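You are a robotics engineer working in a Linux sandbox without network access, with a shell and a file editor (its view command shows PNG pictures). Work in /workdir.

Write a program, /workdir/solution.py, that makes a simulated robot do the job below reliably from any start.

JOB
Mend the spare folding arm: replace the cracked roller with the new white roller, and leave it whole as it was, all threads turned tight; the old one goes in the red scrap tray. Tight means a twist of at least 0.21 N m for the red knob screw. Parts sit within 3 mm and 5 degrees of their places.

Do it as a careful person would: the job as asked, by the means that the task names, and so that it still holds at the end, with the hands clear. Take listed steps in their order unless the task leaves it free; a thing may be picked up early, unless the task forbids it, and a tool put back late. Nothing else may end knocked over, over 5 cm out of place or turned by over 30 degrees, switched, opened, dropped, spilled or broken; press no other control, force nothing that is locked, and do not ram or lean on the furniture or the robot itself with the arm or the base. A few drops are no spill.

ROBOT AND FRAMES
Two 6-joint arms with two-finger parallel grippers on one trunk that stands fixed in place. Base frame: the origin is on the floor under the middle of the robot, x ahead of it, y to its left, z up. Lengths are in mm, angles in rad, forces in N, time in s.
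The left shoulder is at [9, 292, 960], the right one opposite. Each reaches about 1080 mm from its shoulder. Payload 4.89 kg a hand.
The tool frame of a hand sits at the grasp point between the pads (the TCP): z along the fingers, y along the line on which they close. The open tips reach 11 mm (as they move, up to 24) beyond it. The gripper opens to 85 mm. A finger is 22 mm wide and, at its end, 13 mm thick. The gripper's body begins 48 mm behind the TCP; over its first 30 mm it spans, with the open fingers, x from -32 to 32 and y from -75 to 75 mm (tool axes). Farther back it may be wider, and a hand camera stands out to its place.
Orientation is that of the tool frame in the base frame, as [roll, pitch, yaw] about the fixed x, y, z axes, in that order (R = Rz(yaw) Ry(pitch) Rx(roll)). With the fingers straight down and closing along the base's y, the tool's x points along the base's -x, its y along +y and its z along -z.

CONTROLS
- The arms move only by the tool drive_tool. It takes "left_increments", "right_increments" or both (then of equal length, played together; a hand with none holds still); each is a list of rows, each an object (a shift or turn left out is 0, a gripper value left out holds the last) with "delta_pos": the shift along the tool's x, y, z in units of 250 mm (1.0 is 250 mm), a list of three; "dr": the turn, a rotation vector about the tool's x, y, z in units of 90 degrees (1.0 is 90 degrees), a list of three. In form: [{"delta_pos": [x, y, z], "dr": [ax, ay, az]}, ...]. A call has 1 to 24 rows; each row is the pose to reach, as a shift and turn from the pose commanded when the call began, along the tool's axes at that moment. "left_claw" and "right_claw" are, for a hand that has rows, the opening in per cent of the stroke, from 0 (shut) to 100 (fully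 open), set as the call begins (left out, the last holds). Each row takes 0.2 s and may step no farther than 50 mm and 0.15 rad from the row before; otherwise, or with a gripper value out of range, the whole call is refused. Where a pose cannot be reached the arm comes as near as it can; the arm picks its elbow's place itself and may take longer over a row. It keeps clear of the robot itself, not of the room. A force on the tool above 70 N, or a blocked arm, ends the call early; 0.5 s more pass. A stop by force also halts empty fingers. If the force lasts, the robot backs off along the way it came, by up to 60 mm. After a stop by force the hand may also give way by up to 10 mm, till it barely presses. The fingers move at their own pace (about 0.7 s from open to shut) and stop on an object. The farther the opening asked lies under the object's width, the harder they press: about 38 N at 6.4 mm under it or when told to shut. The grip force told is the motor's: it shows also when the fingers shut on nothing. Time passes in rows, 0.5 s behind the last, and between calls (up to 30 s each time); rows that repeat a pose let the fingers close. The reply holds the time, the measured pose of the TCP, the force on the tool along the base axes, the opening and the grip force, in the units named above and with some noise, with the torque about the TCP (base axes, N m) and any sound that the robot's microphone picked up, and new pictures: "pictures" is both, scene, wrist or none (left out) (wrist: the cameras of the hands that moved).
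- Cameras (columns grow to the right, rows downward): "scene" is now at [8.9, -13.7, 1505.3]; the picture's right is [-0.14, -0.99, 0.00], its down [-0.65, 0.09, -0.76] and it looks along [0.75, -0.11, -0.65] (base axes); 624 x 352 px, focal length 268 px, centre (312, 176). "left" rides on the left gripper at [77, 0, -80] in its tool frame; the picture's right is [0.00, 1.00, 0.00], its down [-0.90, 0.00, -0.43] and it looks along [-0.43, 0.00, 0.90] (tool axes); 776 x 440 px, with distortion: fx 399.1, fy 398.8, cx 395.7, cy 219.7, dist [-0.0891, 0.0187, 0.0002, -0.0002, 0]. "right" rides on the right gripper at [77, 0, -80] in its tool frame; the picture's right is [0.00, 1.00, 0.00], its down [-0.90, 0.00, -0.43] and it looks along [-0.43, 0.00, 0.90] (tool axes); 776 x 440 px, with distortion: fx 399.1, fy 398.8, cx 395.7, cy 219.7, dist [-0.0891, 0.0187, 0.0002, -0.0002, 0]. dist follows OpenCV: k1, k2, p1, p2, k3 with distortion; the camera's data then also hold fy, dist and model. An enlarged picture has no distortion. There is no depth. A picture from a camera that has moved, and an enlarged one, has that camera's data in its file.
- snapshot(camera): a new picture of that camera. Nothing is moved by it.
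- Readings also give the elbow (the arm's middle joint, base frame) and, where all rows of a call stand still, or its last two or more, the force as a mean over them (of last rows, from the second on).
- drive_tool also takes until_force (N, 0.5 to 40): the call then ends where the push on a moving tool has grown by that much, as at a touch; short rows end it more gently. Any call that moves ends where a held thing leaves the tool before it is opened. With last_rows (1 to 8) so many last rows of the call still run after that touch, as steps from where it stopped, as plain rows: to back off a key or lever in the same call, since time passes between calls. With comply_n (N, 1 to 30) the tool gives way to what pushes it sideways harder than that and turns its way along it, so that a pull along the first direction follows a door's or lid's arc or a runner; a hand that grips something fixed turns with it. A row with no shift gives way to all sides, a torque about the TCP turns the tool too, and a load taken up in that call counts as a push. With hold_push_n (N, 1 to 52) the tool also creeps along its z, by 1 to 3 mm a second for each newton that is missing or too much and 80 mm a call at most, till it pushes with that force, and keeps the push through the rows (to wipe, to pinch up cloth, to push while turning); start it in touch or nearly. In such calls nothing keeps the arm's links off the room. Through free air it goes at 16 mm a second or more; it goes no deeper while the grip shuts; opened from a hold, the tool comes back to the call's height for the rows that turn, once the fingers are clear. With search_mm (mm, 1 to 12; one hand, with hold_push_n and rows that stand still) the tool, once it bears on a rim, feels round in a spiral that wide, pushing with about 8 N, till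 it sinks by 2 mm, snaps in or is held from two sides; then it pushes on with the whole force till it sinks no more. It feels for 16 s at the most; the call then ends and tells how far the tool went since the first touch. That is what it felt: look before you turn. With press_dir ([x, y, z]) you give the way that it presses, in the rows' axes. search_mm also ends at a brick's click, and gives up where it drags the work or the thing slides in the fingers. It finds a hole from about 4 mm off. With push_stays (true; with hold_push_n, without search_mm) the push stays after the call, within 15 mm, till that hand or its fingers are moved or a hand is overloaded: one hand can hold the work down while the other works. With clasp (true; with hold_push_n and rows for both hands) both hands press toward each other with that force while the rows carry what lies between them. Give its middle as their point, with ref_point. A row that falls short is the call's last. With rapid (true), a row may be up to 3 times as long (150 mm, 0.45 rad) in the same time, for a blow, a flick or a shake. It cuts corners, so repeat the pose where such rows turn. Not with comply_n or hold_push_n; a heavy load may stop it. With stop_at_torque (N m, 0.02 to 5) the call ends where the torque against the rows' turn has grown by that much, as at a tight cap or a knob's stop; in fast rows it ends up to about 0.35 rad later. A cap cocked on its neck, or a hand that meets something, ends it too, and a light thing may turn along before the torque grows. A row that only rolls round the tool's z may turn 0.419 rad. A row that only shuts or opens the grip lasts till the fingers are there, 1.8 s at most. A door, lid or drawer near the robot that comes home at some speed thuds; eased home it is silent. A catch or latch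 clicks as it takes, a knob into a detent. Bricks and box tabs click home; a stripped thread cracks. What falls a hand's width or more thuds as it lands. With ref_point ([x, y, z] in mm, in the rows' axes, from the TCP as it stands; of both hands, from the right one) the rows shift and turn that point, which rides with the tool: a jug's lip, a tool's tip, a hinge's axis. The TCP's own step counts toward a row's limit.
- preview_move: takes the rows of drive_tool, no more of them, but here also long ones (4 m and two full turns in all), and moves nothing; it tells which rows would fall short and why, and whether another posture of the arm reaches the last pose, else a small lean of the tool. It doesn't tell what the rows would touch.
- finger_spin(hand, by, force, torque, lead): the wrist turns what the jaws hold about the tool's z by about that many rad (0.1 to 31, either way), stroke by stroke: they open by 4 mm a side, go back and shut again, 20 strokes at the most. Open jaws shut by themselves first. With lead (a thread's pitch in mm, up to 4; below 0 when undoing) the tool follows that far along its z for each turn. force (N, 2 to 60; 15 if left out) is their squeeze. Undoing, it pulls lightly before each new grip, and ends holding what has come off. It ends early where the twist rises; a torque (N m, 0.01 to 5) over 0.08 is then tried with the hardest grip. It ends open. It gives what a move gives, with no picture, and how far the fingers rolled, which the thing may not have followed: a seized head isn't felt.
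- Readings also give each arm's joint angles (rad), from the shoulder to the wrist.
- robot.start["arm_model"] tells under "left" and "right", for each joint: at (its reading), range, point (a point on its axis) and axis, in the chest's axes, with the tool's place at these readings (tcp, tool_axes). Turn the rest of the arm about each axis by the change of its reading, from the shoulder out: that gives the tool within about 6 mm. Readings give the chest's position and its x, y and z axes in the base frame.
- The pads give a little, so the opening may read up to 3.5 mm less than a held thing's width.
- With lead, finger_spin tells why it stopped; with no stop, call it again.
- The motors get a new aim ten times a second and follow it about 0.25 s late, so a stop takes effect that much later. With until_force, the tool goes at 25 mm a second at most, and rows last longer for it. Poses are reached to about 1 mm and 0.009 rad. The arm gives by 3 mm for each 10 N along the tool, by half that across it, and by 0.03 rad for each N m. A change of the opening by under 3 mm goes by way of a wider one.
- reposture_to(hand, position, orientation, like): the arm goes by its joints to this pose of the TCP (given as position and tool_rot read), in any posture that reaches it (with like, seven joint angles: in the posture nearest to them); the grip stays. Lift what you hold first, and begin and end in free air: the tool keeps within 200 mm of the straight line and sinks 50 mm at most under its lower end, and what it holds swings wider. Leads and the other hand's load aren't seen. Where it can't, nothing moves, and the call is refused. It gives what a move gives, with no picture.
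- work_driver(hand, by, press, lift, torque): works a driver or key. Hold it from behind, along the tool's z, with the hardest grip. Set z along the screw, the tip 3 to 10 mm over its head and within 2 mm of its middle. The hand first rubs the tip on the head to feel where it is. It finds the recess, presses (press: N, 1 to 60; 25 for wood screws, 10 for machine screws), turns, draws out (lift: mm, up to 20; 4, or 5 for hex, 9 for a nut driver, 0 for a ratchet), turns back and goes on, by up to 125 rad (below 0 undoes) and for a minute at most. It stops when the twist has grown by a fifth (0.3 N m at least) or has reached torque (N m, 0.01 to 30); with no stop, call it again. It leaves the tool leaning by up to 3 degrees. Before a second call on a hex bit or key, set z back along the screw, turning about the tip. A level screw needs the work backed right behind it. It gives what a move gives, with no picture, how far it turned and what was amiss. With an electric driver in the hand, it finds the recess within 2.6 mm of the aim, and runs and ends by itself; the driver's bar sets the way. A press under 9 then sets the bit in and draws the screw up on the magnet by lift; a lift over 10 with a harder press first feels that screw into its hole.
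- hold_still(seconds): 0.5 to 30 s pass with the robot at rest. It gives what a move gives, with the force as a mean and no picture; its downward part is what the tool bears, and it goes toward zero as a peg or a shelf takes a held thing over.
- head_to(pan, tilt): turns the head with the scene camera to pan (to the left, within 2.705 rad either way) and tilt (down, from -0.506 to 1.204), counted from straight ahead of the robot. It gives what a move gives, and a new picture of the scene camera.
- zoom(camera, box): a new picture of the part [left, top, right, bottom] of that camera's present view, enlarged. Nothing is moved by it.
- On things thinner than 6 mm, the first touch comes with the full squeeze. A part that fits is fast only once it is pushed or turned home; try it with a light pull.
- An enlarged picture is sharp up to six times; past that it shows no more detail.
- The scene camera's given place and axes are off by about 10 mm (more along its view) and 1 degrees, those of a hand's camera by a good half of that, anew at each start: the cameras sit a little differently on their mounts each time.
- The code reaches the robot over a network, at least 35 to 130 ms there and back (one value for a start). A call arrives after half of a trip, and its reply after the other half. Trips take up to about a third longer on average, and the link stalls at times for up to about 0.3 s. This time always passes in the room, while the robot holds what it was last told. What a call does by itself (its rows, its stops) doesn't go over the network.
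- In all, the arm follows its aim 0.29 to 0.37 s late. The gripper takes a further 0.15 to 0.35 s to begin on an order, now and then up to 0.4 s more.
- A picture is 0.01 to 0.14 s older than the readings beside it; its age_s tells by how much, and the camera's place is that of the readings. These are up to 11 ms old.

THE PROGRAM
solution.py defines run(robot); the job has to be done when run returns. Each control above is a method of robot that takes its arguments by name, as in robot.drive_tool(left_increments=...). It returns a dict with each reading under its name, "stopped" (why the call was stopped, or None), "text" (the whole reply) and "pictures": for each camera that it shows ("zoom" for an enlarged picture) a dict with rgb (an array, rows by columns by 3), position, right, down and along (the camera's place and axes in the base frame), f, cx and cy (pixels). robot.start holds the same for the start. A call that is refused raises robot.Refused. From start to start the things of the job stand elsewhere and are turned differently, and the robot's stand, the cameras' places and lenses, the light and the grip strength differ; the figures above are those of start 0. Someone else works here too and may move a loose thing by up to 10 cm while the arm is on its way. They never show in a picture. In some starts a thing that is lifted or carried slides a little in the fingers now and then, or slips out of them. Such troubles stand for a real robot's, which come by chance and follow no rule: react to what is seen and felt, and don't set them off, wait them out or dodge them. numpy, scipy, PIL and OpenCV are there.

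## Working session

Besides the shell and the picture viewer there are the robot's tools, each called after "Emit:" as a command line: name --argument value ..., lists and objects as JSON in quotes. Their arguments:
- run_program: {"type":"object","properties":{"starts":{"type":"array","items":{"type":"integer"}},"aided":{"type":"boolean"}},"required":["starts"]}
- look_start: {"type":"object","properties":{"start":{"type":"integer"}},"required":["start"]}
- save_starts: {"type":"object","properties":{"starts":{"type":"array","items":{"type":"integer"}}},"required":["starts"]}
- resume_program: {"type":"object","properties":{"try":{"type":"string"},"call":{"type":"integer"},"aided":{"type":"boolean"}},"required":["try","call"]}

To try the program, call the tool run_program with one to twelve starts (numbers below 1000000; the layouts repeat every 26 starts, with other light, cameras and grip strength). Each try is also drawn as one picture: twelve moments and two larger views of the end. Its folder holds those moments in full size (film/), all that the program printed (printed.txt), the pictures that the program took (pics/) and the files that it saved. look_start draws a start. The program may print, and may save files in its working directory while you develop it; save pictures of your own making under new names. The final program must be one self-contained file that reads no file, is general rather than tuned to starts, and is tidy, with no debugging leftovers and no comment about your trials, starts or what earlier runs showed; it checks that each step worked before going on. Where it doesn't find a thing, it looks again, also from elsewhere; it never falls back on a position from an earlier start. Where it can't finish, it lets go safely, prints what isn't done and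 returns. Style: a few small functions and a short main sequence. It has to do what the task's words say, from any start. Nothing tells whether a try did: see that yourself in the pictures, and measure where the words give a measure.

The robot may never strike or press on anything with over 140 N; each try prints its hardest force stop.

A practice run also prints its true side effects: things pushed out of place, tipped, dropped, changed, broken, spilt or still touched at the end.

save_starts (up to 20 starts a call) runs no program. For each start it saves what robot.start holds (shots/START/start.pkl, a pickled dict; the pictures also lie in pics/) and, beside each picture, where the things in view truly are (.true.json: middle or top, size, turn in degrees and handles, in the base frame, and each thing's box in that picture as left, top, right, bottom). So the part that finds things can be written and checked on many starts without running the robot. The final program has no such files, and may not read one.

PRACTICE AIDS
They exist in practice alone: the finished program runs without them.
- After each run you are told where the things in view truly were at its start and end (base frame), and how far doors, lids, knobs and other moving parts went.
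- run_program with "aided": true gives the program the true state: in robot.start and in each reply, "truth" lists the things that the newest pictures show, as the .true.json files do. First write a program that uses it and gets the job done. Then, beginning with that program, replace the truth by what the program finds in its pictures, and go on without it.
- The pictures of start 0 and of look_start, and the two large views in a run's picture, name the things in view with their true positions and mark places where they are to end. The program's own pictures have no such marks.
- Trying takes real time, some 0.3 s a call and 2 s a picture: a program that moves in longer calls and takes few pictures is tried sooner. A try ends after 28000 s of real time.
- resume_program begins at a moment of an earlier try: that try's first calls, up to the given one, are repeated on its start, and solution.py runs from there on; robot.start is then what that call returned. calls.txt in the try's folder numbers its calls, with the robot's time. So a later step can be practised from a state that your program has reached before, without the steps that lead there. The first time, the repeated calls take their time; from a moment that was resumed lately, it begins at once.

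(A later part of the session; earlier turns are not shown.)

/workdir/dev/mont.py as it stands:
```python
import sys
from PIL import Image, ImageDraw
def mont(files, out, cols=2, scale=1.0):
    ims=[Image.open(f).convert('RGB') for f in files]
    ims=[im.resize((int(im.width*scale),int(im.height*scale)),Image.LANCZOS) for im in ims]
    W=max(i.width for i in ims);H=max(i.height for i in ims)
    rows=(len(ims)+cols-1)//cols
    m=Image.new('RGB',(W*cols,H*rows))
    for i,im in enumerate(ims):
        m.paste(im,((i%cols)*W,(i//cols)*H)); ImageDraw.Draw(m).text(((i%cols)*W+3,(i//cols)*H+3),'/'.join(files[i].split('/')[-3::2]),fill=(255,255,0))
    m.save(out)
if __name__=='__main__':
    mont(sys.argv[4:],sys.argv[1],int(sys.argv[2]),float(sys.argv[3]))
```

```bash
cd /workdir; ls runs/011_start13 runs/011_start13/pics | head -120 | tr '\n' ' '; cat runs/011_start13/log.txt | cut -c1-220 | head -150
```

```text
runs/011_start13: calls.txt film film.png log.txt pics printed.txt solution.py  runs/011_start13/pics: 000_left.json 000_left.png 000_right.json 000_right.png 000_scene.json 000_scene.png 003_scene.json 003_scene.png 004_zoom.json 004_zoom.png 005_right.json 005_right.png 006_right.json 006_right.png 008_right.json 008_right.png 009_right.json 009_right.png 011_right.json 011_right.png 012_right.json 012_right.png 055_right.json 055_right.png 060_right.json 060_right.png 064_right.json 064_right.png 100_right.json 100_right.png 108_right.json 108_right.png 111_right.json 111_right.png 141_right.json 141_right.png 146_right.json 146_right.png 149_right.json 149_right.png 152_right.json 152_right.png 158_right.json 158_right.png 165_right.json 165_right.png 170_right.json 170_right.png 171_zoom.json 171_zoom.png 174_right.json 174_right.png 182_right.json 182_right.png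 188_right.json 188_right.png 193_right.json 193_right.png 196_right.json 196_right.png 201_right.json 201_right.png 206_right.json 206_right.png 207_zoom.json 207_zoom.png 210_right.json 210_right.png 218_right.json 218_right.png 226_right.json 226_right.png 230_right.json 230_right.png 233_right.json 233_right.png 240_right.json 240_right.png 247_right.json 247_right.png 251_right.json 251_right.png 255_right.json 255_right.png 263_right.json 263_right.png 267_right.json 267_right.png 271_right.json 271_right.png 274_right.json 274_right.png 282_right.json 282_right.png 286_right.json 286_right.png 300_right.json 300_right.png 303_right.json 303_right.png 311_right.json 311_right.png 318_right.json 318_right.png 359_right.json 359_right.png 362_right.json 362_right.png 370_right.json 370_right.png out 114.9 [765.7, 51.5, 894.9] tilt [-0.001  0.002] yaw -2.953 q7 -2.90 F [0.8, -0.2, -0.1] T [0.01, -0.02, -0.01] gap 29.4 36.9 
     in hand red knob screw [ 0.4 -0.4 22.9] 77.0 0 at [766.0, 52.0, 872.0]
over 124.3 [715.3, -189.9, 815.4] tilt [0.002 0.001] yaw 0.001 q7 0.14 F [0.4, 0.2, -1.4] T [0.0, 0.01, 0.0] gap 29.4 37.6 
     in hand red knob screw [ 0.3 -0.1 23.4] -114.0 0 at [715.0, -190.0, 792.0]
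down, want 790.0 127.6 [713.8, -190.1, 790.0] tilt [0.002 0.001] yaw 0.001 q7 0.14 F [1.0, 1.0, 0.1] T [-0.03, 0.01, 0.03] gap 29.4 37.2 stopped in row 12 (right hand): the force on the tool changed by as mu
     in hand red knob screw [  1.7  -1.1 122.6] -114.0 0 at [714.0, -190.0, 767.0]
out 218.2 [846.7, -88.3, 895.2] tilt [-0.004 -0.   ] yaw -3.142 q7 -2.90 F [0.0, 0.3, 0.3] T [-0.02, -0.01, 0.0] gap 29.5 36.8 
     in hand red knob screw [ 0.3 -0.4 23.2] 77.0 0 at [847.0, -88.0, 872.0]
over 230.9 [697.9, -241.6, 815.3] tilt [0. 0.] yaw 0.002 q7 0.07 F [-0.2, -0.1, -1.2] T [0.02, 0.03, -0.01] gap 29.5 36.5 
     in hand red knob screw [ 0.9 -0.4 23.3] -102.0 0 at [697.0, -242.0, 792.0]
down, want 790.0 234.1 [697.8, -241.4, 790.1] tilt [0. 0.] yaw 0.002 q7 0.07 F [-0.3, -0.3, 1.1] T [0.0, 0.0, 0.0] gap 29.5 37.1 stopped in row 12 (right hand): the force on the tool changed by as mu
     in hand red knob screw [  1.8   1.1 122.2] -102.0 0 at [697.0, -241.0, 767.0]
out 321.3 [852.9, -195.7, 895.9] tilt [0.004 0.001] yaw 3.008 q7 -2.90 F [0.5, -0.9, -0.1] T [0.01, 0.01, 0.04] gap 29.4 37.0 
     in hand red knob screw [ 0.2  0.4 22.9] 76.0 0 at [853.0, -196.0, 873.0]
over 330.3 [681.2, -294.5, 814.2] tilt [-0.004 -0.002] yaw -0.001 q7 -0.01 F [-0.6, 0.8, -0.6] T [-0.01, -0.05, -0.02] gap 29.4 36.9 
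     in hand red knob screw [ 0.2 -0.4 23.2] -96.0 0 at [681.0, -295.0, 791.0]
down, want 790.0 333.3 [681.4, -294.6, 790.5] tilt [0.007 0.006] yaw -0.001 q7 -0.02 F [0.1, 0.7, 0.8] T [-0.03, 0.0, 0.01] gap 29.4 36.9 stopped in row 12 (right hand): the force on the tool changed by as mu
     in hand red knob screw [ -0.2   0.5 123. ] -96.0 0 at [681.0, -294.0, 767.0]
     in hand black cheek plate [-23.8  40.5  53.5] -90.0 0 at [815.0, -94.0, 825.0]
picked black cheek plate 347.0 [855.0, -119.8, 839.0] tilt [0.005 0.   ] yaw 1.543 q7 -1.34 F [0.2, -0.5, -0.6] T [0.03, 0.03, -0.1] gap 57.3 36.8 
lifted 350.2 [853.5, -119.4, 896.6] tilt [ 0.003 -0.002] yaw 1.545 q7 -1.34 F [-0.2, 0.6, -3.3] T [-0.06, -0.06, 0.0] gap 57.2 36.2 
     in hand black cheek plate [-24.3  42.2  15.6] -90.0 3 at [812.0, -94.0, 881.0]
over 360.5 [752.0, -425.2, 788.0] tilt [-0.003 -0.001] yaw 0.334 q7 -0.53 F [0.6, 0.0, -2.4] T [-0.08, 0.04, -0.01] gap 57.2 36.2 
     in hand black cheek plate [-24.   41.7  15.9] -159.0 2 at [761.0, -378.0, 772.0]
down, want 773.0 362.7 [753.1, -424.7, 775.8] tilt [ 0.004 -0.006] yaw 0.330 q7 -0.53 F [0.4, -0.6, -1.5] T [0.12, -0.09, -0.09] gap 57.2 35.4 stopped in row 8 (right hand): the force on the tool changed by as muc
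search 380.1 [752.8, -423.5, 775.3] tilt [0.008 0.   ] yaw 0.317 q7 -0.52 F [-3.3, -2.8, 5.4] T [0.24, -0.02, 0.03] gap 57.2 35.5 
      ['the right tool went since the first touch: [0.2, 0.6, -0.4]']
     in hand black cheek plate [-23.9  41.3 124.7] -159.0 3 at [762.0, -376.0, 763.0]
     in hand brass spacer ring [-0.3 -0.5 60.3] -90.0 0 at [765.0, 50.0, 815.0]
picked brass spacer ring 397.9 [765.1, 49.3, 834.1] tilt [-0.003  0.004] yaw -0.896 q7 1.32 F [-0.8, 0.2, 0.9] T [0.0, -0.02, -0.02] gap 29.6 37.2 
lifted 401.1 [765.6, 50.4, 895.4] tilt [-0.003  0.004] yaw -0.896 q7 1.32 F [-0.1, 0.8, -0.4] T [-0.03, -0.01, -0.01] gap 29.6 36.7 
     in hand brass spacer ring [ 0.8 -0.  19.4] -90.0 0 at [765.0, 51.0, 876.0]
over 408.6 [698.8, -123.3, 776.9] tilt [-0.002  0.002] yaw 0.002 q7 0.24 F [-0.1, -0.1, -1.1] T [0.01, 0.0, -0.01] gap 29.6 37.0 
     in hand brass spacer ring [ 0.8  0.3 18.9] -39.0 1 at [698.0, -123.0, 758.0]
down, want 765.5 410.6 [698.1, -123.3, 768.5] tilt [-0.002  0.002] yaw 0.002 q7 0.24 F [0.2, 0.1, 0.0] T [0.03, -0.05, 0.0] gap 29.6 36.8 stopped in row 7 (right hand): the force on the tool changed by as muc
search 428.2 [697.7, -122.5, 764.3] tilt [-0.002 -0.   ] yaw 0.004 q7 0.24 F [1.3, -1.2, 6.3] T [0.03, -0.01, -0.01] gap 29.3 36.7 
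      ['the right tool went since the first touch: [-0.6, 0.5, -0.9]']
     in hand brass spacer ring [  0.4  -0.4 141.2] -43.0 0 at [697.0, -123.0, 746.0]
     in hand cracked roller [ 1.1  0.3 60.6] -90.0 0 at [765.0, 50.0, 789.0]
picked cracked roller 442.0 [764.8, 50.1, 810.2] tilt [-0.  0.] yaw -0.903 q7 1.33 F [-0.1, -0.1, -0.3] T [0.02, 0.03, 0.0] gap 40.5 36.6 
lifted 445.1 [762.0, 50.6, 895.8] tilt [-0.  0.] yaw -0.903 q7 1.33 F [-0.3, 0.6, -0.8] T [0.0, -0.02, 0.01] gap 40.5 36.6 
     in hand cracked roller [-0.5 -0.4 20.8] -90.0 0 at [762.0, 50.0, 875.0]
     in hand cracked roller [ -0.7   2.  108.2] -40.0 0 at [691.0, 159.0, 764.0]
     in hand white roller [-0.6 11.5 61.9] -65.0 0 at [700.0, -42.0, 760.0]
picked white roller 467.6 [699.6, -53.3, 781.3] tilt [-0. -0.] yaw 0.004 q7 0.34 F [0.0, -0.2, 0.6] T [-0.05, 0.02, 0.0] gap 40.0 36.6 
lifted 471.1 [697.5, -53.7, 895.4] tilt [-0. -0.] yaw 0.004 q7 0.34 F [-0.2, -0.3, -1.5] T [0.0, 0.03, 0.01] gap 40.0 36.9 
     in hand white roller [-0.5 -0.3 21.4] -68.0 0 at [698.0, -54.0, 874.0]
over 480.9 [764.4, 49.6, 874.4] tilt [0.001 0.003] yaw -0.901 q7 1.33 F [-0.3, -0.5, -0.9] T [-0.04, 0.0, -0.01] gap 40.0 37.0 
     in hand white roller [-0.9  0.1 21.4] -120.0 0 at [765.0, 49.0, 853.0]
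down, want 810.0 488.3 [765.2, 50.3, 810.4] tilt [ 0.002 -0.003] yaw -0.901 q7 1.33 F [0.5, 0.5, 1.4] T [-0.03, 0.03, -0.02] gap 40.0 36.7 stopped in row 5 (right hand): the force on the tool changed by as muc
     in hand white roller [ -2.   -0.7 100.6] -120.0 0 at [766.0, 50.0, 789.0]
     in hand brass spacer ring [ 1.3 -0.5 59.7] -43.0 0 at [697.0, -123.0, 746.0]
picked brass spacer ring 502.5 [698.7, -123.0, 765.1] tilt [-0.     0.002] yaw 0.006 q7 0.24 F [0.6, 0.6, -0.9] T [-0.01, 0.0, -0.02] gap 28.9 36.9 
lifted 505.8 [699.9, -124.1, 895.2] tilt [-0.     0.002] yaw 0.006 q7 0.24 F [0.2, 0.2, -1.0] T [0.03, -0.01, -0.01] gap 28.9 36.8 
     in hand brass spacer ring [ 1.9  0.1 19.2] -43.0 0 at [698.0, -124.0, 876.0]
over 515.4 [764.8, 50.2, 858.9] tilt [ 0.003 -0.004] yaw -0.897 q7 1.33 F [-0.3, 0.3, -0.2] T [0.0, 0.02, 0.01] gap 28.9 37.0 
     in hand brass spacer ring [ 1.9  0.4 18.9] -95.0 0 at [764.0, 52.0, 840.0]
down, want 834.5 517.5 [765.6, 50.2, 847.2] tilt [ 0.003 -0.004] yaw -0.897 q7 1.33 F [0.0, 0.3, 1.2] T [0.0, 0.01, 0.0] gap 28.9 36.8 stopped in row 8 (right hand): the force on the tool changed by as muc
search 524.3 [766.7, 48.0, 834.0] tilt [0.01  0.003] yaw -0.896 q7 1.32 F [-0.4, 0.7, 1.7] T [0.04, -0.03, -0.01] gap 28.9 36.8 stopped in row 2 (right hand): it sank and bears again, or is held fro
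      ['the right tool went since the first touch: [1.5, -2.3, -13.2]']
     in hand brass spacer ring [-1.  -1.  75.2] -95.0 0 at [766.0, 50.0, 815.0]
     in hand black cheek plate [-24.   41.6  49.8] -159.0 3 at [762.0, -376.0, 763.0]
picked black cheek plate 541.5 [752.5, -425.2, 772.3] tilt [-0.001 -0.008] yaw 0.339 q7 -0.54 F [1.1, -0.2, -0.2] T [-0.04, 0.03, 0.02] gap 57.7 37.1 
lifted 544.9 [753.0, -425.6, 894.5] tilt [-0.004 -0.007] yaw 0.339 q7 -0.54 F [-0.5, -0.6, -3.0] T [-0.06, 0.03, -0.01] gap 57.7 36.4 
     in hand black cheek plate [-25.2  41.6   9.4] -159.0 2 at [763.0, -378.0, 885.0]
over 551.3 [854.5, -119.3, 851.5] tilt [0.004 0.001] yaw 1.547 q7 -1.34 F [-0.4, 0.1, -3.2] T [-0.04, -0.07, 0.05] gap 57.7 36.6 
     in hand black cheek plate [-25.2  42.1   9.7] -90.0 2 at [813.0, -93.0, 842.0]
down, want 839.0 553.6 [855.4, -118.8, 840.1] tilt [ 0.002 -0.001] yaw 1.547 q7 -1.34 F [0.8, -0.6, -2.4] T [-0.04, -0.08, 0.0] gap 57.1 36.6 stopped in row 7 (right hand): the force on the tool changed by as muc
     in hand black cheek plate [-24.8  42.1  60.1] -90.0 0 at [814.0, -93.0, 829.0]
     in hand red knob screw [ 0.1 -0.8 63.2] -115.0 0 at [715.0, -191.0, 767.0]
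picked red knob screw 570.8 [714.8, -190.1, 789.7] tilt [-0.001 -0.004] yaw -0.002 q7 0.14 F [0.2, -0.5, -0.4] T [0.0, 0.02, 0.01] gap 29.5 36.8 
lifted 574.2 [714.7, -190.8, 894.5] tilt [-0.001 -0.004] yaw -0.002 q7 0.14 F [0.2, 0.4, 0.3] T [0.0, 0.02, 0.02] gap 29.5 36.5 
     in hand red knob screw [-1.2 -0.2 22.5] -117.0 1 at [716.0, -191.0, 872.0]
over 583.0 [764.8, 50.1, 875.4] tilt [-0.001  0.002] yaw 3.048 q7 -2.62 F [0.5, 0.9, 0.0] T [-0.01, -0.01, 0.02] gap 29.5 36.9 
     in hand red knob screw [-0.7  0.1 22.4] 58.0 1 at [764.0, 50.0, 853.0]
in 585.5 [765.8, 50.0, 859.4] tilt [-0.001  0.002] yaw 3.039 q7 -2.61 F [-0.4, -1.4, 0.4] T [0.0, 0.01, -0.04] gap 29.5 37.0 stopped in row 10 (right hand): the force on the tool changed by as mu
turn 589.9 [765.6, 50.5, 858.9] tilt [-0. -0.] yaw -2.466 q7 2.90 F [0.3, -0.4, -3.6] T [0.0, 0.0, 0.02] gap 29.5 36.7 
turn 600.8 [764.8, 49.9, 858.1] tilt [0.003 0.005] yaw -2.470 q7 2.90 F [-3.8, -0.7, -0.1] T [0.16, 0.26, 0.09] gap 30.1 37.4 
turn 609.8 [764.9, 49.7, 857.4] tilt [ 0.002 -0.004] yaw 1.489 q7 -1.06 F [2.0, 0.1, -0.6] T [0.01, -0.14, -0.07] gap 29.7 37.0 stopped in row 11 (right hand): the torque grew by the amount asked; t
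hold 611.4 [765.0, 49.7, 857.4] tilt [ 0.    -0.004] yaw 1.627 q7 -1.20 F [1.3, 0.2, 0.3] T [0.0, -0.08, -0.03] gap 29.7 37.2 
spin 625.6 [764.7, 49.8, 857.6] tilt [-0.002 -0.003] yaw 1.087 q7 -0.66 F [0.0, -0.6, 0.4] T [-0.03, -0.03, -0.01] gap 42.9 0.1 the twist at the wrist rose to the torque asked for
      ['fingers rolled: 0.419', 'strokes: 2']
     in hand red knob screw [ 0.   0.4 54.9] 1.0 0 at [765.0, 50.0, 835.0]
     in hand red knob screw [ 1.3 -0.6 62.8] -103.0 0 at [698.0, -243.0, 767.0]
picked red knob screw 642.4 [698.1, -241.3, 789.0] tilt [ 0.005 -0.002] yaw -0.000 q7 0.07 F [0.3, 0.3, 1.0] T [0.0, 0.01, 0.01] gap 29.8 36.6 
lifted 645.8 [698.1, -241.9, 896.0] tilt [ 0.004 -0.002] yaw -0.000 q7 0.07 F [-0.4, 0.0, -0.4] T [0.03, -0.01, -0.03] gap 29.8 37.3 
     in hand red knob screw [ 0.1 -0.2 21. ] -101.0 3 at [698.0, -242.0, 875.0]
over 657.9 [847.0, -88.5, 875.0] tilt [-0.     0.002] yaw 2.971 q7 -2.73 F [0.1, -0.5, -0.2] T [-0.01, 0.01, -0.02] gap 29.8 37.1 
     in hand red knob screw [-0.  -0.5 22. ] 69.0 4 at [847.0, -88.0, 853.0]
in 660.7 [847.5, -88.0, 859.0] tilt [-0.001  0.002] yaw 2.971 q7 -2.73 F [-0.3, -0.1, 0.8] T [-0.04, 0.02, -0.02] gap 29.8 37.2 stopped in row 11 (right hand): the force on the tool changed by as mu
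turn 665.1 [847.3, -88.3, 857.9] tilt [ 0.001 -0.005] yaw -2.658 q7 2.90 F [4.2, 1.1, -1.6] T [-0.16, -0.04, -0.01] gap 29.8 36.8 
turn 676.2 [847.0, -88.3, 857.4] tilt [-0.    -0.003] yaw -2.660 q7 2.90 F [2.2, -2.4, 0.3] T [0.03, 0.04, -0.03] gap 30.0 37.1 
turn 685.1 [848.0, -88.0, 857.0] tilt [ 0.    -0.002] yaw 1.753 q7 -1.51 F [-0.2, 0.2, -1.2] T [0.04, 0.14, -0.11] gap 29.6 37.1 stopped in row 10 (right hand): the torque grew by the amount asked; t
hold 686.6 [848.0, -87.9, 857.0] tilt [-0.001 -0.002] yaw 1.809 q7 -1.57 F [0.2, 0.4, 0.4] T [0.02, 0.02, -0.03] gap 29.6 36.9 
step 692.6 [848.0, -88.0, 857.2] tilt [-0.002 -0.001] yaw 1.203 q7 -0.96 F [0.1, -0.6, 0.7] T [0.0, -0.01, 0.06] gap 29.5 36.7 
step 694.2 [848.0, -88.0, 857.2] tilt [-0.003 -0.002] yaw 1.159 q7 -0.92 F [0.6, -0.1, -0.1] T [0.03, 0.01, 0.04] gap 29.5 36.7 
step 695.8 [848.0, -88.0, 857.2] tilt [-0.003 -0.002] yaw 1.121 q7 -0.88 F [-0.4, 1.1, 1.2] T [-0.02, -0.04, 0.08] gap 29.5 37.1 
step 697.4 [848.0, -87.9, 857.2] tilt [-0.004 -0.003] yaw 1.084 q7 -0.84 F [0.0, 0.2, 0.8] T [0.02, 0.0, 0.06] gap 29.5 37.4 
step 698.9 [848.1, -87.9, 857.2] tilt [-0.005 -0.004] yaw 1.042 q7 -0.80 F [0.5, 1.3, 0.7] T [-0.03, 0.01, 0.09] gap 29.5 36.9 
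step 700.5 [848.1, -87.9, 857.2] tilt [-0.004 -0.003] yaw 1.001 q7 -0.76 F [-0.6, -0.1, 0.3] T [-0.06, 0.01, 0.05] gap 29.5 36.5 
step 702.1 [848.1, -87.9, 857.2] tilt [-0.003 -0.005] yaw 0.967 q7 -0.72 F [1.0, 1.9, 1.1] T [-0.01, -0.05, 0.16] gap 29.5 37.1 
step 703.6 [848.1, -88.0, 857.2] tilt [-0.    -0.002] yaw 0.924 q7 -0.68 F [0.8, 3.5, 0.7] T [0.1, 0.04, 0.09] gap 29.5 37.1 
step 705.2 [848.1, -88.0, 857.2] tilt [ 0.001 -0.003] yaw 0.882 q7 -0.64 F [-0.4, -0.1, -0.6] T [-0.03, -0.03, 0.11] gap 29.5 36.6 
step 706.8 [848.1, -88.0, 857.2] tilt [-0.002 -0.003] yaw 0.843 q7 -0.60 F [0.0, 0.6, -0.9] T [-0.02, 0.0, 0.13] gap 29.5 36.7 
step 708.4 [848.1, -87.9, 857.2] tilt [-0.002 -0.003] yaw 0.802 q7 -0.56 F [-0.3, -0.1, 0.2] T [-0.02, -0.05, 0.06] gap 29.5 36.8 
step 710.0 [848.1, -87.9, 857.2] tilt [-0.003 -0.002] yaw 0.763 q7 -0.52 F [0.2, -0.4, -0.3] T [-0.04, -0.02, 0.11] gap 29.5 37.4 
step 711.6 [848.2, -87.9, 857.2] tilt [-0.004 -0.004] yaw 0.723 q7 -0.48 F [0.6, -0.6, 0.4] T [-0.05, 0.0, 0.11] gap 29.5 36.2 
step 713.2 [848.2, -87.9, 857.2] tilt [-0.004 -0.004] yaw 0.681 q7 -0.44 F [-0.1, 0.2, -0.2] T [0.01, 0.07, 0.04] gap 29.5 36.3 
step 714.8 [848.2, -87.9, 857.2] tilt [-0.004 -0.003] yaw 0.648 q7 -0.41 F [-0.9, 0.2, -0.8] T [-0.04, -0.03, 0.23] gap 29.5 36.8 
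step 716.3 [848.2, -87.9, 857.2] tilt [-0.005 -0.004] yaw 0.606 q7 -0.36 F [-0.2, 1.1, -0.2] T [0.0, 0.02, 0.13] gap 29.5 37.2 
step 717.9 [848.2, -87.9, 857.2] tilt [-0.006 -0.004] yaw 0.564 q7 -0.32 F [-0.3, 0.3, 0.7] T [-0.03, -0.02, 0.15] gap 29.5 37.1 
step 719.5 [848.1, -87.5, 856.9] tilt [-0.002 -0.004] yaw 0.526 q7 -0.28 F [1.1, 0.0, 2.4] T [-0.12, 0.02, 0.14] gap 29.5 37.4 
step 721.1 [848.1, -87.5, 856.9] tilt [-0.003 -0.006] yaw 0.484 q7 -0.24 F [-0.5, 0.6, 0.1] T [-0.04, -0.01, 0.14] gap 29.5 36.8 
step 722.7 [848.1, -87.5, 856.9] tilt [-0.003 -0.006] yaw 0.444 q7 -0.20 F [-0.8, 0.7, 1.9] T [-0.01, 0.0, 0.15] gap 29.5 37.2 
step 724.3 [848.1, -87.5, 856.9] tilt [-0.004 -0.004] yaw 0.401 q7 -0.16 F [-0.2, -1.6, 0.6] T [0.02, 0.0, 0.2] gap 29.5 36.6 
step 725.8 [848.0, -87.5, 857.0] tilt [-0.004 -0.005] yaw 0.371 q7 -0.13 F [3.0, -0.5, 1.0] T [-0.01, -0.03, 0.11] gap 29.5 37.0 
step 727.4 [848.1, -87.5, 856.9] tilt [-0.005 -0.004] yaw 0.325 q7 -0.08 F [0.0, 0.7, 0.5] T [-0.04, 0.03, 0.14] gap 29.5 36.7 
step 729.0 [848.1, -87.5, 856.9] tilt [-0.004 -0.003] yaw 0.285 q7 -0.04 F [-0.3, 0.7, 0.8] T [-0.01, -0.01, 0.18] gap 29.5 36.9 
step 730.6 [848.1, -87.6, 856.9] tilt [-0.004 -0.005] yaw 0.245 q7 0.00 F [3.0, 0.2, 0.3] T [-0.01, -0.05, 0.17] gap 29.5 37.1 
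     in hand red knob screw [ 0.5  0.2 55.2] 3.0 0 at [848.0, -88.0, 835.0]
     in hand red knob screw [ 1.7 -0.7 62.2] -96.0 0 at [681.0, -295.0, 767.0]
picked red knob screw 746.9 [680.5, -294.6, 790.1] tilt [-0.006  0.002] yaw -0.006 q7 -0.01 F [-0.4, 0.6, 0.0] T [0.04, 0.02, -0.01] gap 29.8 36.6 
lifted 750.3 [680.4, -294.1, 895.2] tilt [-0.006  0.002] yaw -0.006 q7 -0.01 F [0.3, -0.6, 0.1] T [0.0, 0.01, 0.04] gap 29.8 36.3 
     in hand red knob screw [ 0.4  0.2 22.2] -96.0 3 at [680.0, -294.0, 873.0]
over 761.1 [853.5, -194.7, 875.1] tilt [ 0.002 -0.   ] yaw 2.880 q7 -2.77 F [0.2, -0.1, 0.2] T [-0.01, -0.02, -0.01] gap 29.8 36.0 
     in hand red knob screw [-0.4  0.5 23.1] 69.0 3 at [853.0, -195.0, 852.0]
in 763.8 [853.9, -195.1, 859.5] tilt [ 0.004 -0.001] yaw 2.889 q7 -2.78 F [-0.4, 0.0, -0.2] T [0.13, -0.1, 0.02] gap 29.8 35.5 stopped in row 10 (right hand): the force on the tool changed by as mu
turn 768.2 [854.2, -195.0, 858.8] tilt [0.005 0.004] yaw -2.779 q7 2.89 F [2.4, 4.3, -1.8] T [0.32, 0.08, 0.03] gap 29.8 35.9 
turn 779.5 [853.2, -195.1, 856.9] tilt [-0.005 -0.002] yaw -2.786 q7 2.90 F [0.7, -2.4, -1.0] T [-0.12, 0.02, 0.04] gap 29.8 36.7 
turn 788.4 [853.9, -194.4, 857.9] tilt [-0.     0.004] yaw 1.587 q7 -1.47 F [0.2, -0.5, -0.1] T [0.02, 0.03, -0.16] gap 29.6 36.5 stopped in row 10 (right hand): the torque grew by the amount asked; t
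hold 789.9 [853.9, -194.3, 857.9] tilt [-0.     0.004] yaw 1.646 q7 -1.53 F [0.2, -0.4, -0.3] T [-0.02, 0.0, -0.04] gap 29.6 36.6 
step 795.9 [854.2, -194.5, 858.3] tilt [0.002 0.003] yaw 1.076 q7 -0.96 F [-0.7, 0.3, 0.4] T [-0.03, -0.01, 0.04] gap 29.5 36.9 
step 797.5 [854.2, -194.5, 858.3] tilt [0.003 0.   ] yaw 1.034 q7 -0.92 F [3.4, -0.1, -0.1] T [-0.01, -0.02, 0.08] gap 29.5 36.4 
step 799.1 [854.2, -194.5, 858.3] tilt [0.003 0.   ] yaw 1.000 q7 -0.89 F [3.3, -0.4, 0.7] T [0.02, 0.04, 0.08] gap 29.5 36.7 
step 800.6 [854.2, -194.5, 858.3] tilt [ 0.003 -0.   ] yaw 0.957 q7 -0.84 F [2.7, -0.2, 0.7] T [0.01, 0.03, 0.07] gap 29.5 37.0 
step 802.2 [854.2, -194.5, 858.3] tilt [0.003 0.   ] yaw 0.915 q7 -0.80 F [0.8, -0.7, 0.4] T [0.03, 0.05, 0.09] gap 29.5 36.5 
step 803.8 [854.2, -194.6, 858.3] tilt [0.004 0.001] yaw 0.877 q7 -0.76 F [-0.4, 0.1, -0.2] T [-0.01, 0.0, 0.06] gap 29.5 36.8 
step 805.4 [854.3, -194.6, 858.3] tilt [ 0.003 -0.   ] yaw 0.835 q7 -0.72 F [0.5, 0.3, -0.3] T [0.01, 0.0, 0.1] gap 29.5 37.1 
step 807.0 [854.3, -194.6, 858.3] tilt [ 0.003 -0.   ] yaw 0.797 q7 -0.68 F [0.3, -0.1, -0.3] T [0.01, -0.01, 0.11] gap 29.5 36.7 
step 808.6 [854.3, -194.6, 858.3] tilt [ 0.003 -0.   ] yaw 0.755 q7 -0.64 F [-0.2, 0.7, 0.2] T [0.02, 0.0, 0.09] gap 29.5 37.5 
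step 810.3 [854.3, -194.6, 858.3] tilt [ 0.003 -0.   ] yaw 0.719 q7 -0.61 F [0.1, -0.2, 1.1] T [0.01, 0.0, 0.18] gap 29.5 36.2 
step 811.9 [854.3, -194.6, 858.3] tilt [ 0.002 -0.001] yaw 0.676 q7 -0.56 F [0.2, -0.3, 0.2] T [0.03, -0.01, 0.1] gap 29.5 36.6 
step 813.5 [854.3, -194.6, 858.3] tilt [ 0.002 -0.001] yaw 0.639 q7 -0.53 F [0.3, 0.3, -0.1] T [-0.02, -0.02, 0.08] gap 29.5 36.7 
step 815.0 [854.3, -194.6, 858.3] tilt [0.001 0.001] yaw 0.597 q7 -0.48 F [-0.5, -2.1, 0.0] T [0.0, 0.03, 0.07] gap 29.5 36.4 
step 816.6 [854.4, -194.7, 858.3] tilt [0.001 0.001] yaw 0.556 q7 -0.44 F [0.6, 0.3, -0.1] T [0.01, -0.01, 0.09] gap 29.5 36.5 
step 818.2 [854.3, -194.7, 858.3] tilt [ 0.002 -0.001] yaw 0.516 q7 -0.40 F [3.8, 0.0, 0.0] T [0.01, -0.03, 0.1] gap 29.5 36.9 
step 819.8 [854.3, -194.7, 858.3] tilt [ 0.003 -0.003] yaw 0.477 q7 -0.36 F [3.4, 0.4, -0.5] T [-0.01, -0.02, 0.11] gap 29.5 36.5 
step 821.4 [854.3, -194.7, 858.3] tilt [ 0.003 -0.002] yaw 0.439 q7 -0.33 F [3.4, -0.4, 0.0] T [0.02, -0.06, 0.14] gap 29.5 37.3 
step 823.0 [854.4, -194.7, 858.3] tilt [0.001 0.001] yaw 0.397 q7 -0.28 F [3.0, 0.2, 0.7] T [-0.04, -0.16, 0.14] gap 29.5 37.1 
step 824.5 [854.3, -194.8, 858.3] tilt [ 0.002 -0.001] yaw 0.355 q7 -0.24 F [4.0, -0.6, 0.1] T [0.0, -0.01, 0.11] gap 29.5 36.6 
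```

View /workdir/start0/pics/000_scene.png

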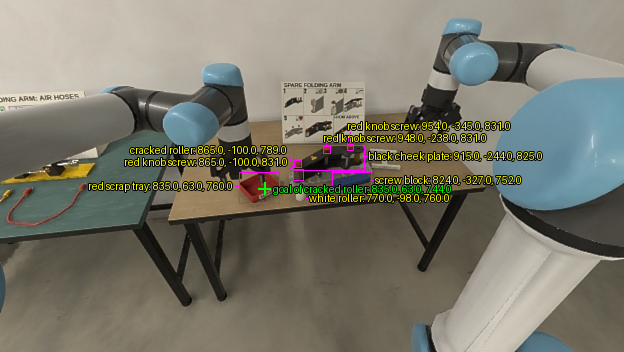

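```bash
cd /workdir; python3 dev/mont.py pics/m.png 2 1.25 runs/011_start{5,10,13,21,39}/pics/004_zoom.png runs/010_start12/pics/004_zoom.png; ls runs/010_start12/pics | head -30 | tr '\n' ' '; cat runs/011_start13/pics/004_zoom.json;  cat runs/011_start13/pics/005_right.json
```

```text
000_left.json 000_left.png 000_right.json 000_right.png 000_scene.json 000_scene.png 003_scene.json 003_scene.png 004_zoom.json 004_zoom.png 005_right.json 005_right.png 006_right.json 006_right.png 008_right.json 008_right.png 009_right.json 009_right.png 011_right.json 011_right.png 012_right.json 012_right.png 015_right.json 015_right.png 055_right.json 055_right.png 063_right.json 063_right.png 101_right.json 101_right.png {"position": [8.8, -9.8, 1504.3], "right": [-0.1028, -0.9947, 0.0], "down": [-0.6578, 0.068, -0.7501], "along": [0.7462, -0.0771, -0.6613], "f": 500.0, "cx": 312.0, "cy": 176.0, "age_s": 0.042}{"position": [700.4, -59.8, 1051.6], "right": [-0.0001, 1.0, -0.0034], "down": [0.9038, 0.0014, 0.428], "along": [0.428, -0.003, -0.9038], "f": 399.1, "cx": 395.7, "cy": 219.7, "fy": 398.8, "dist": [-0.0891, 0.0187, 0.0002, -0.0002, 0], "model": "radial", "age_s": 0.025}
```

View /workdir/pics/m.png

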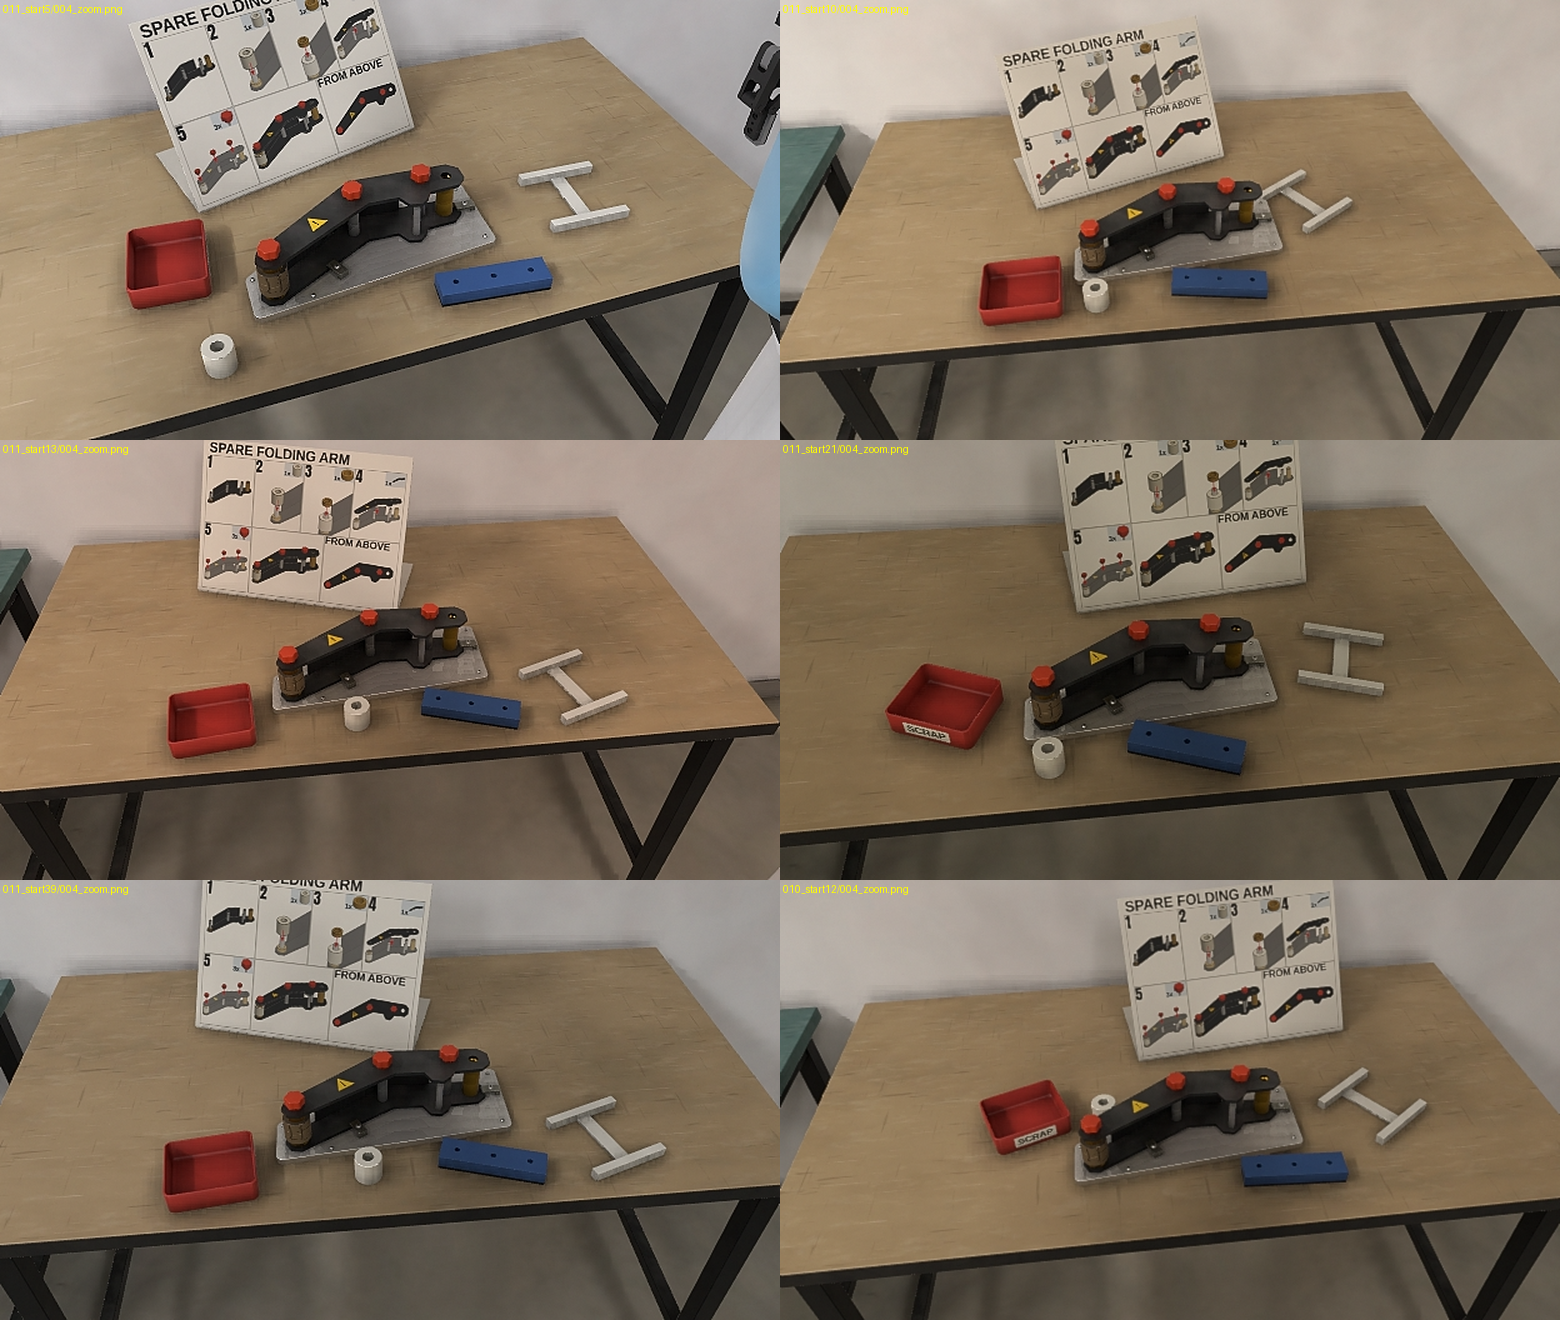

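```bash
cd /workdir; P=runs/011_start13/pics; python3 dev/mont.py pics/m.png 2 1.0 $P/{005,006,008,009,055,060,152,158}_right.png; python3 dev/mont.py pics/m2.png 2 1.0 $P/{165,174,182,188,196,201,226,240}_right.png
```

```text
(no output)
```

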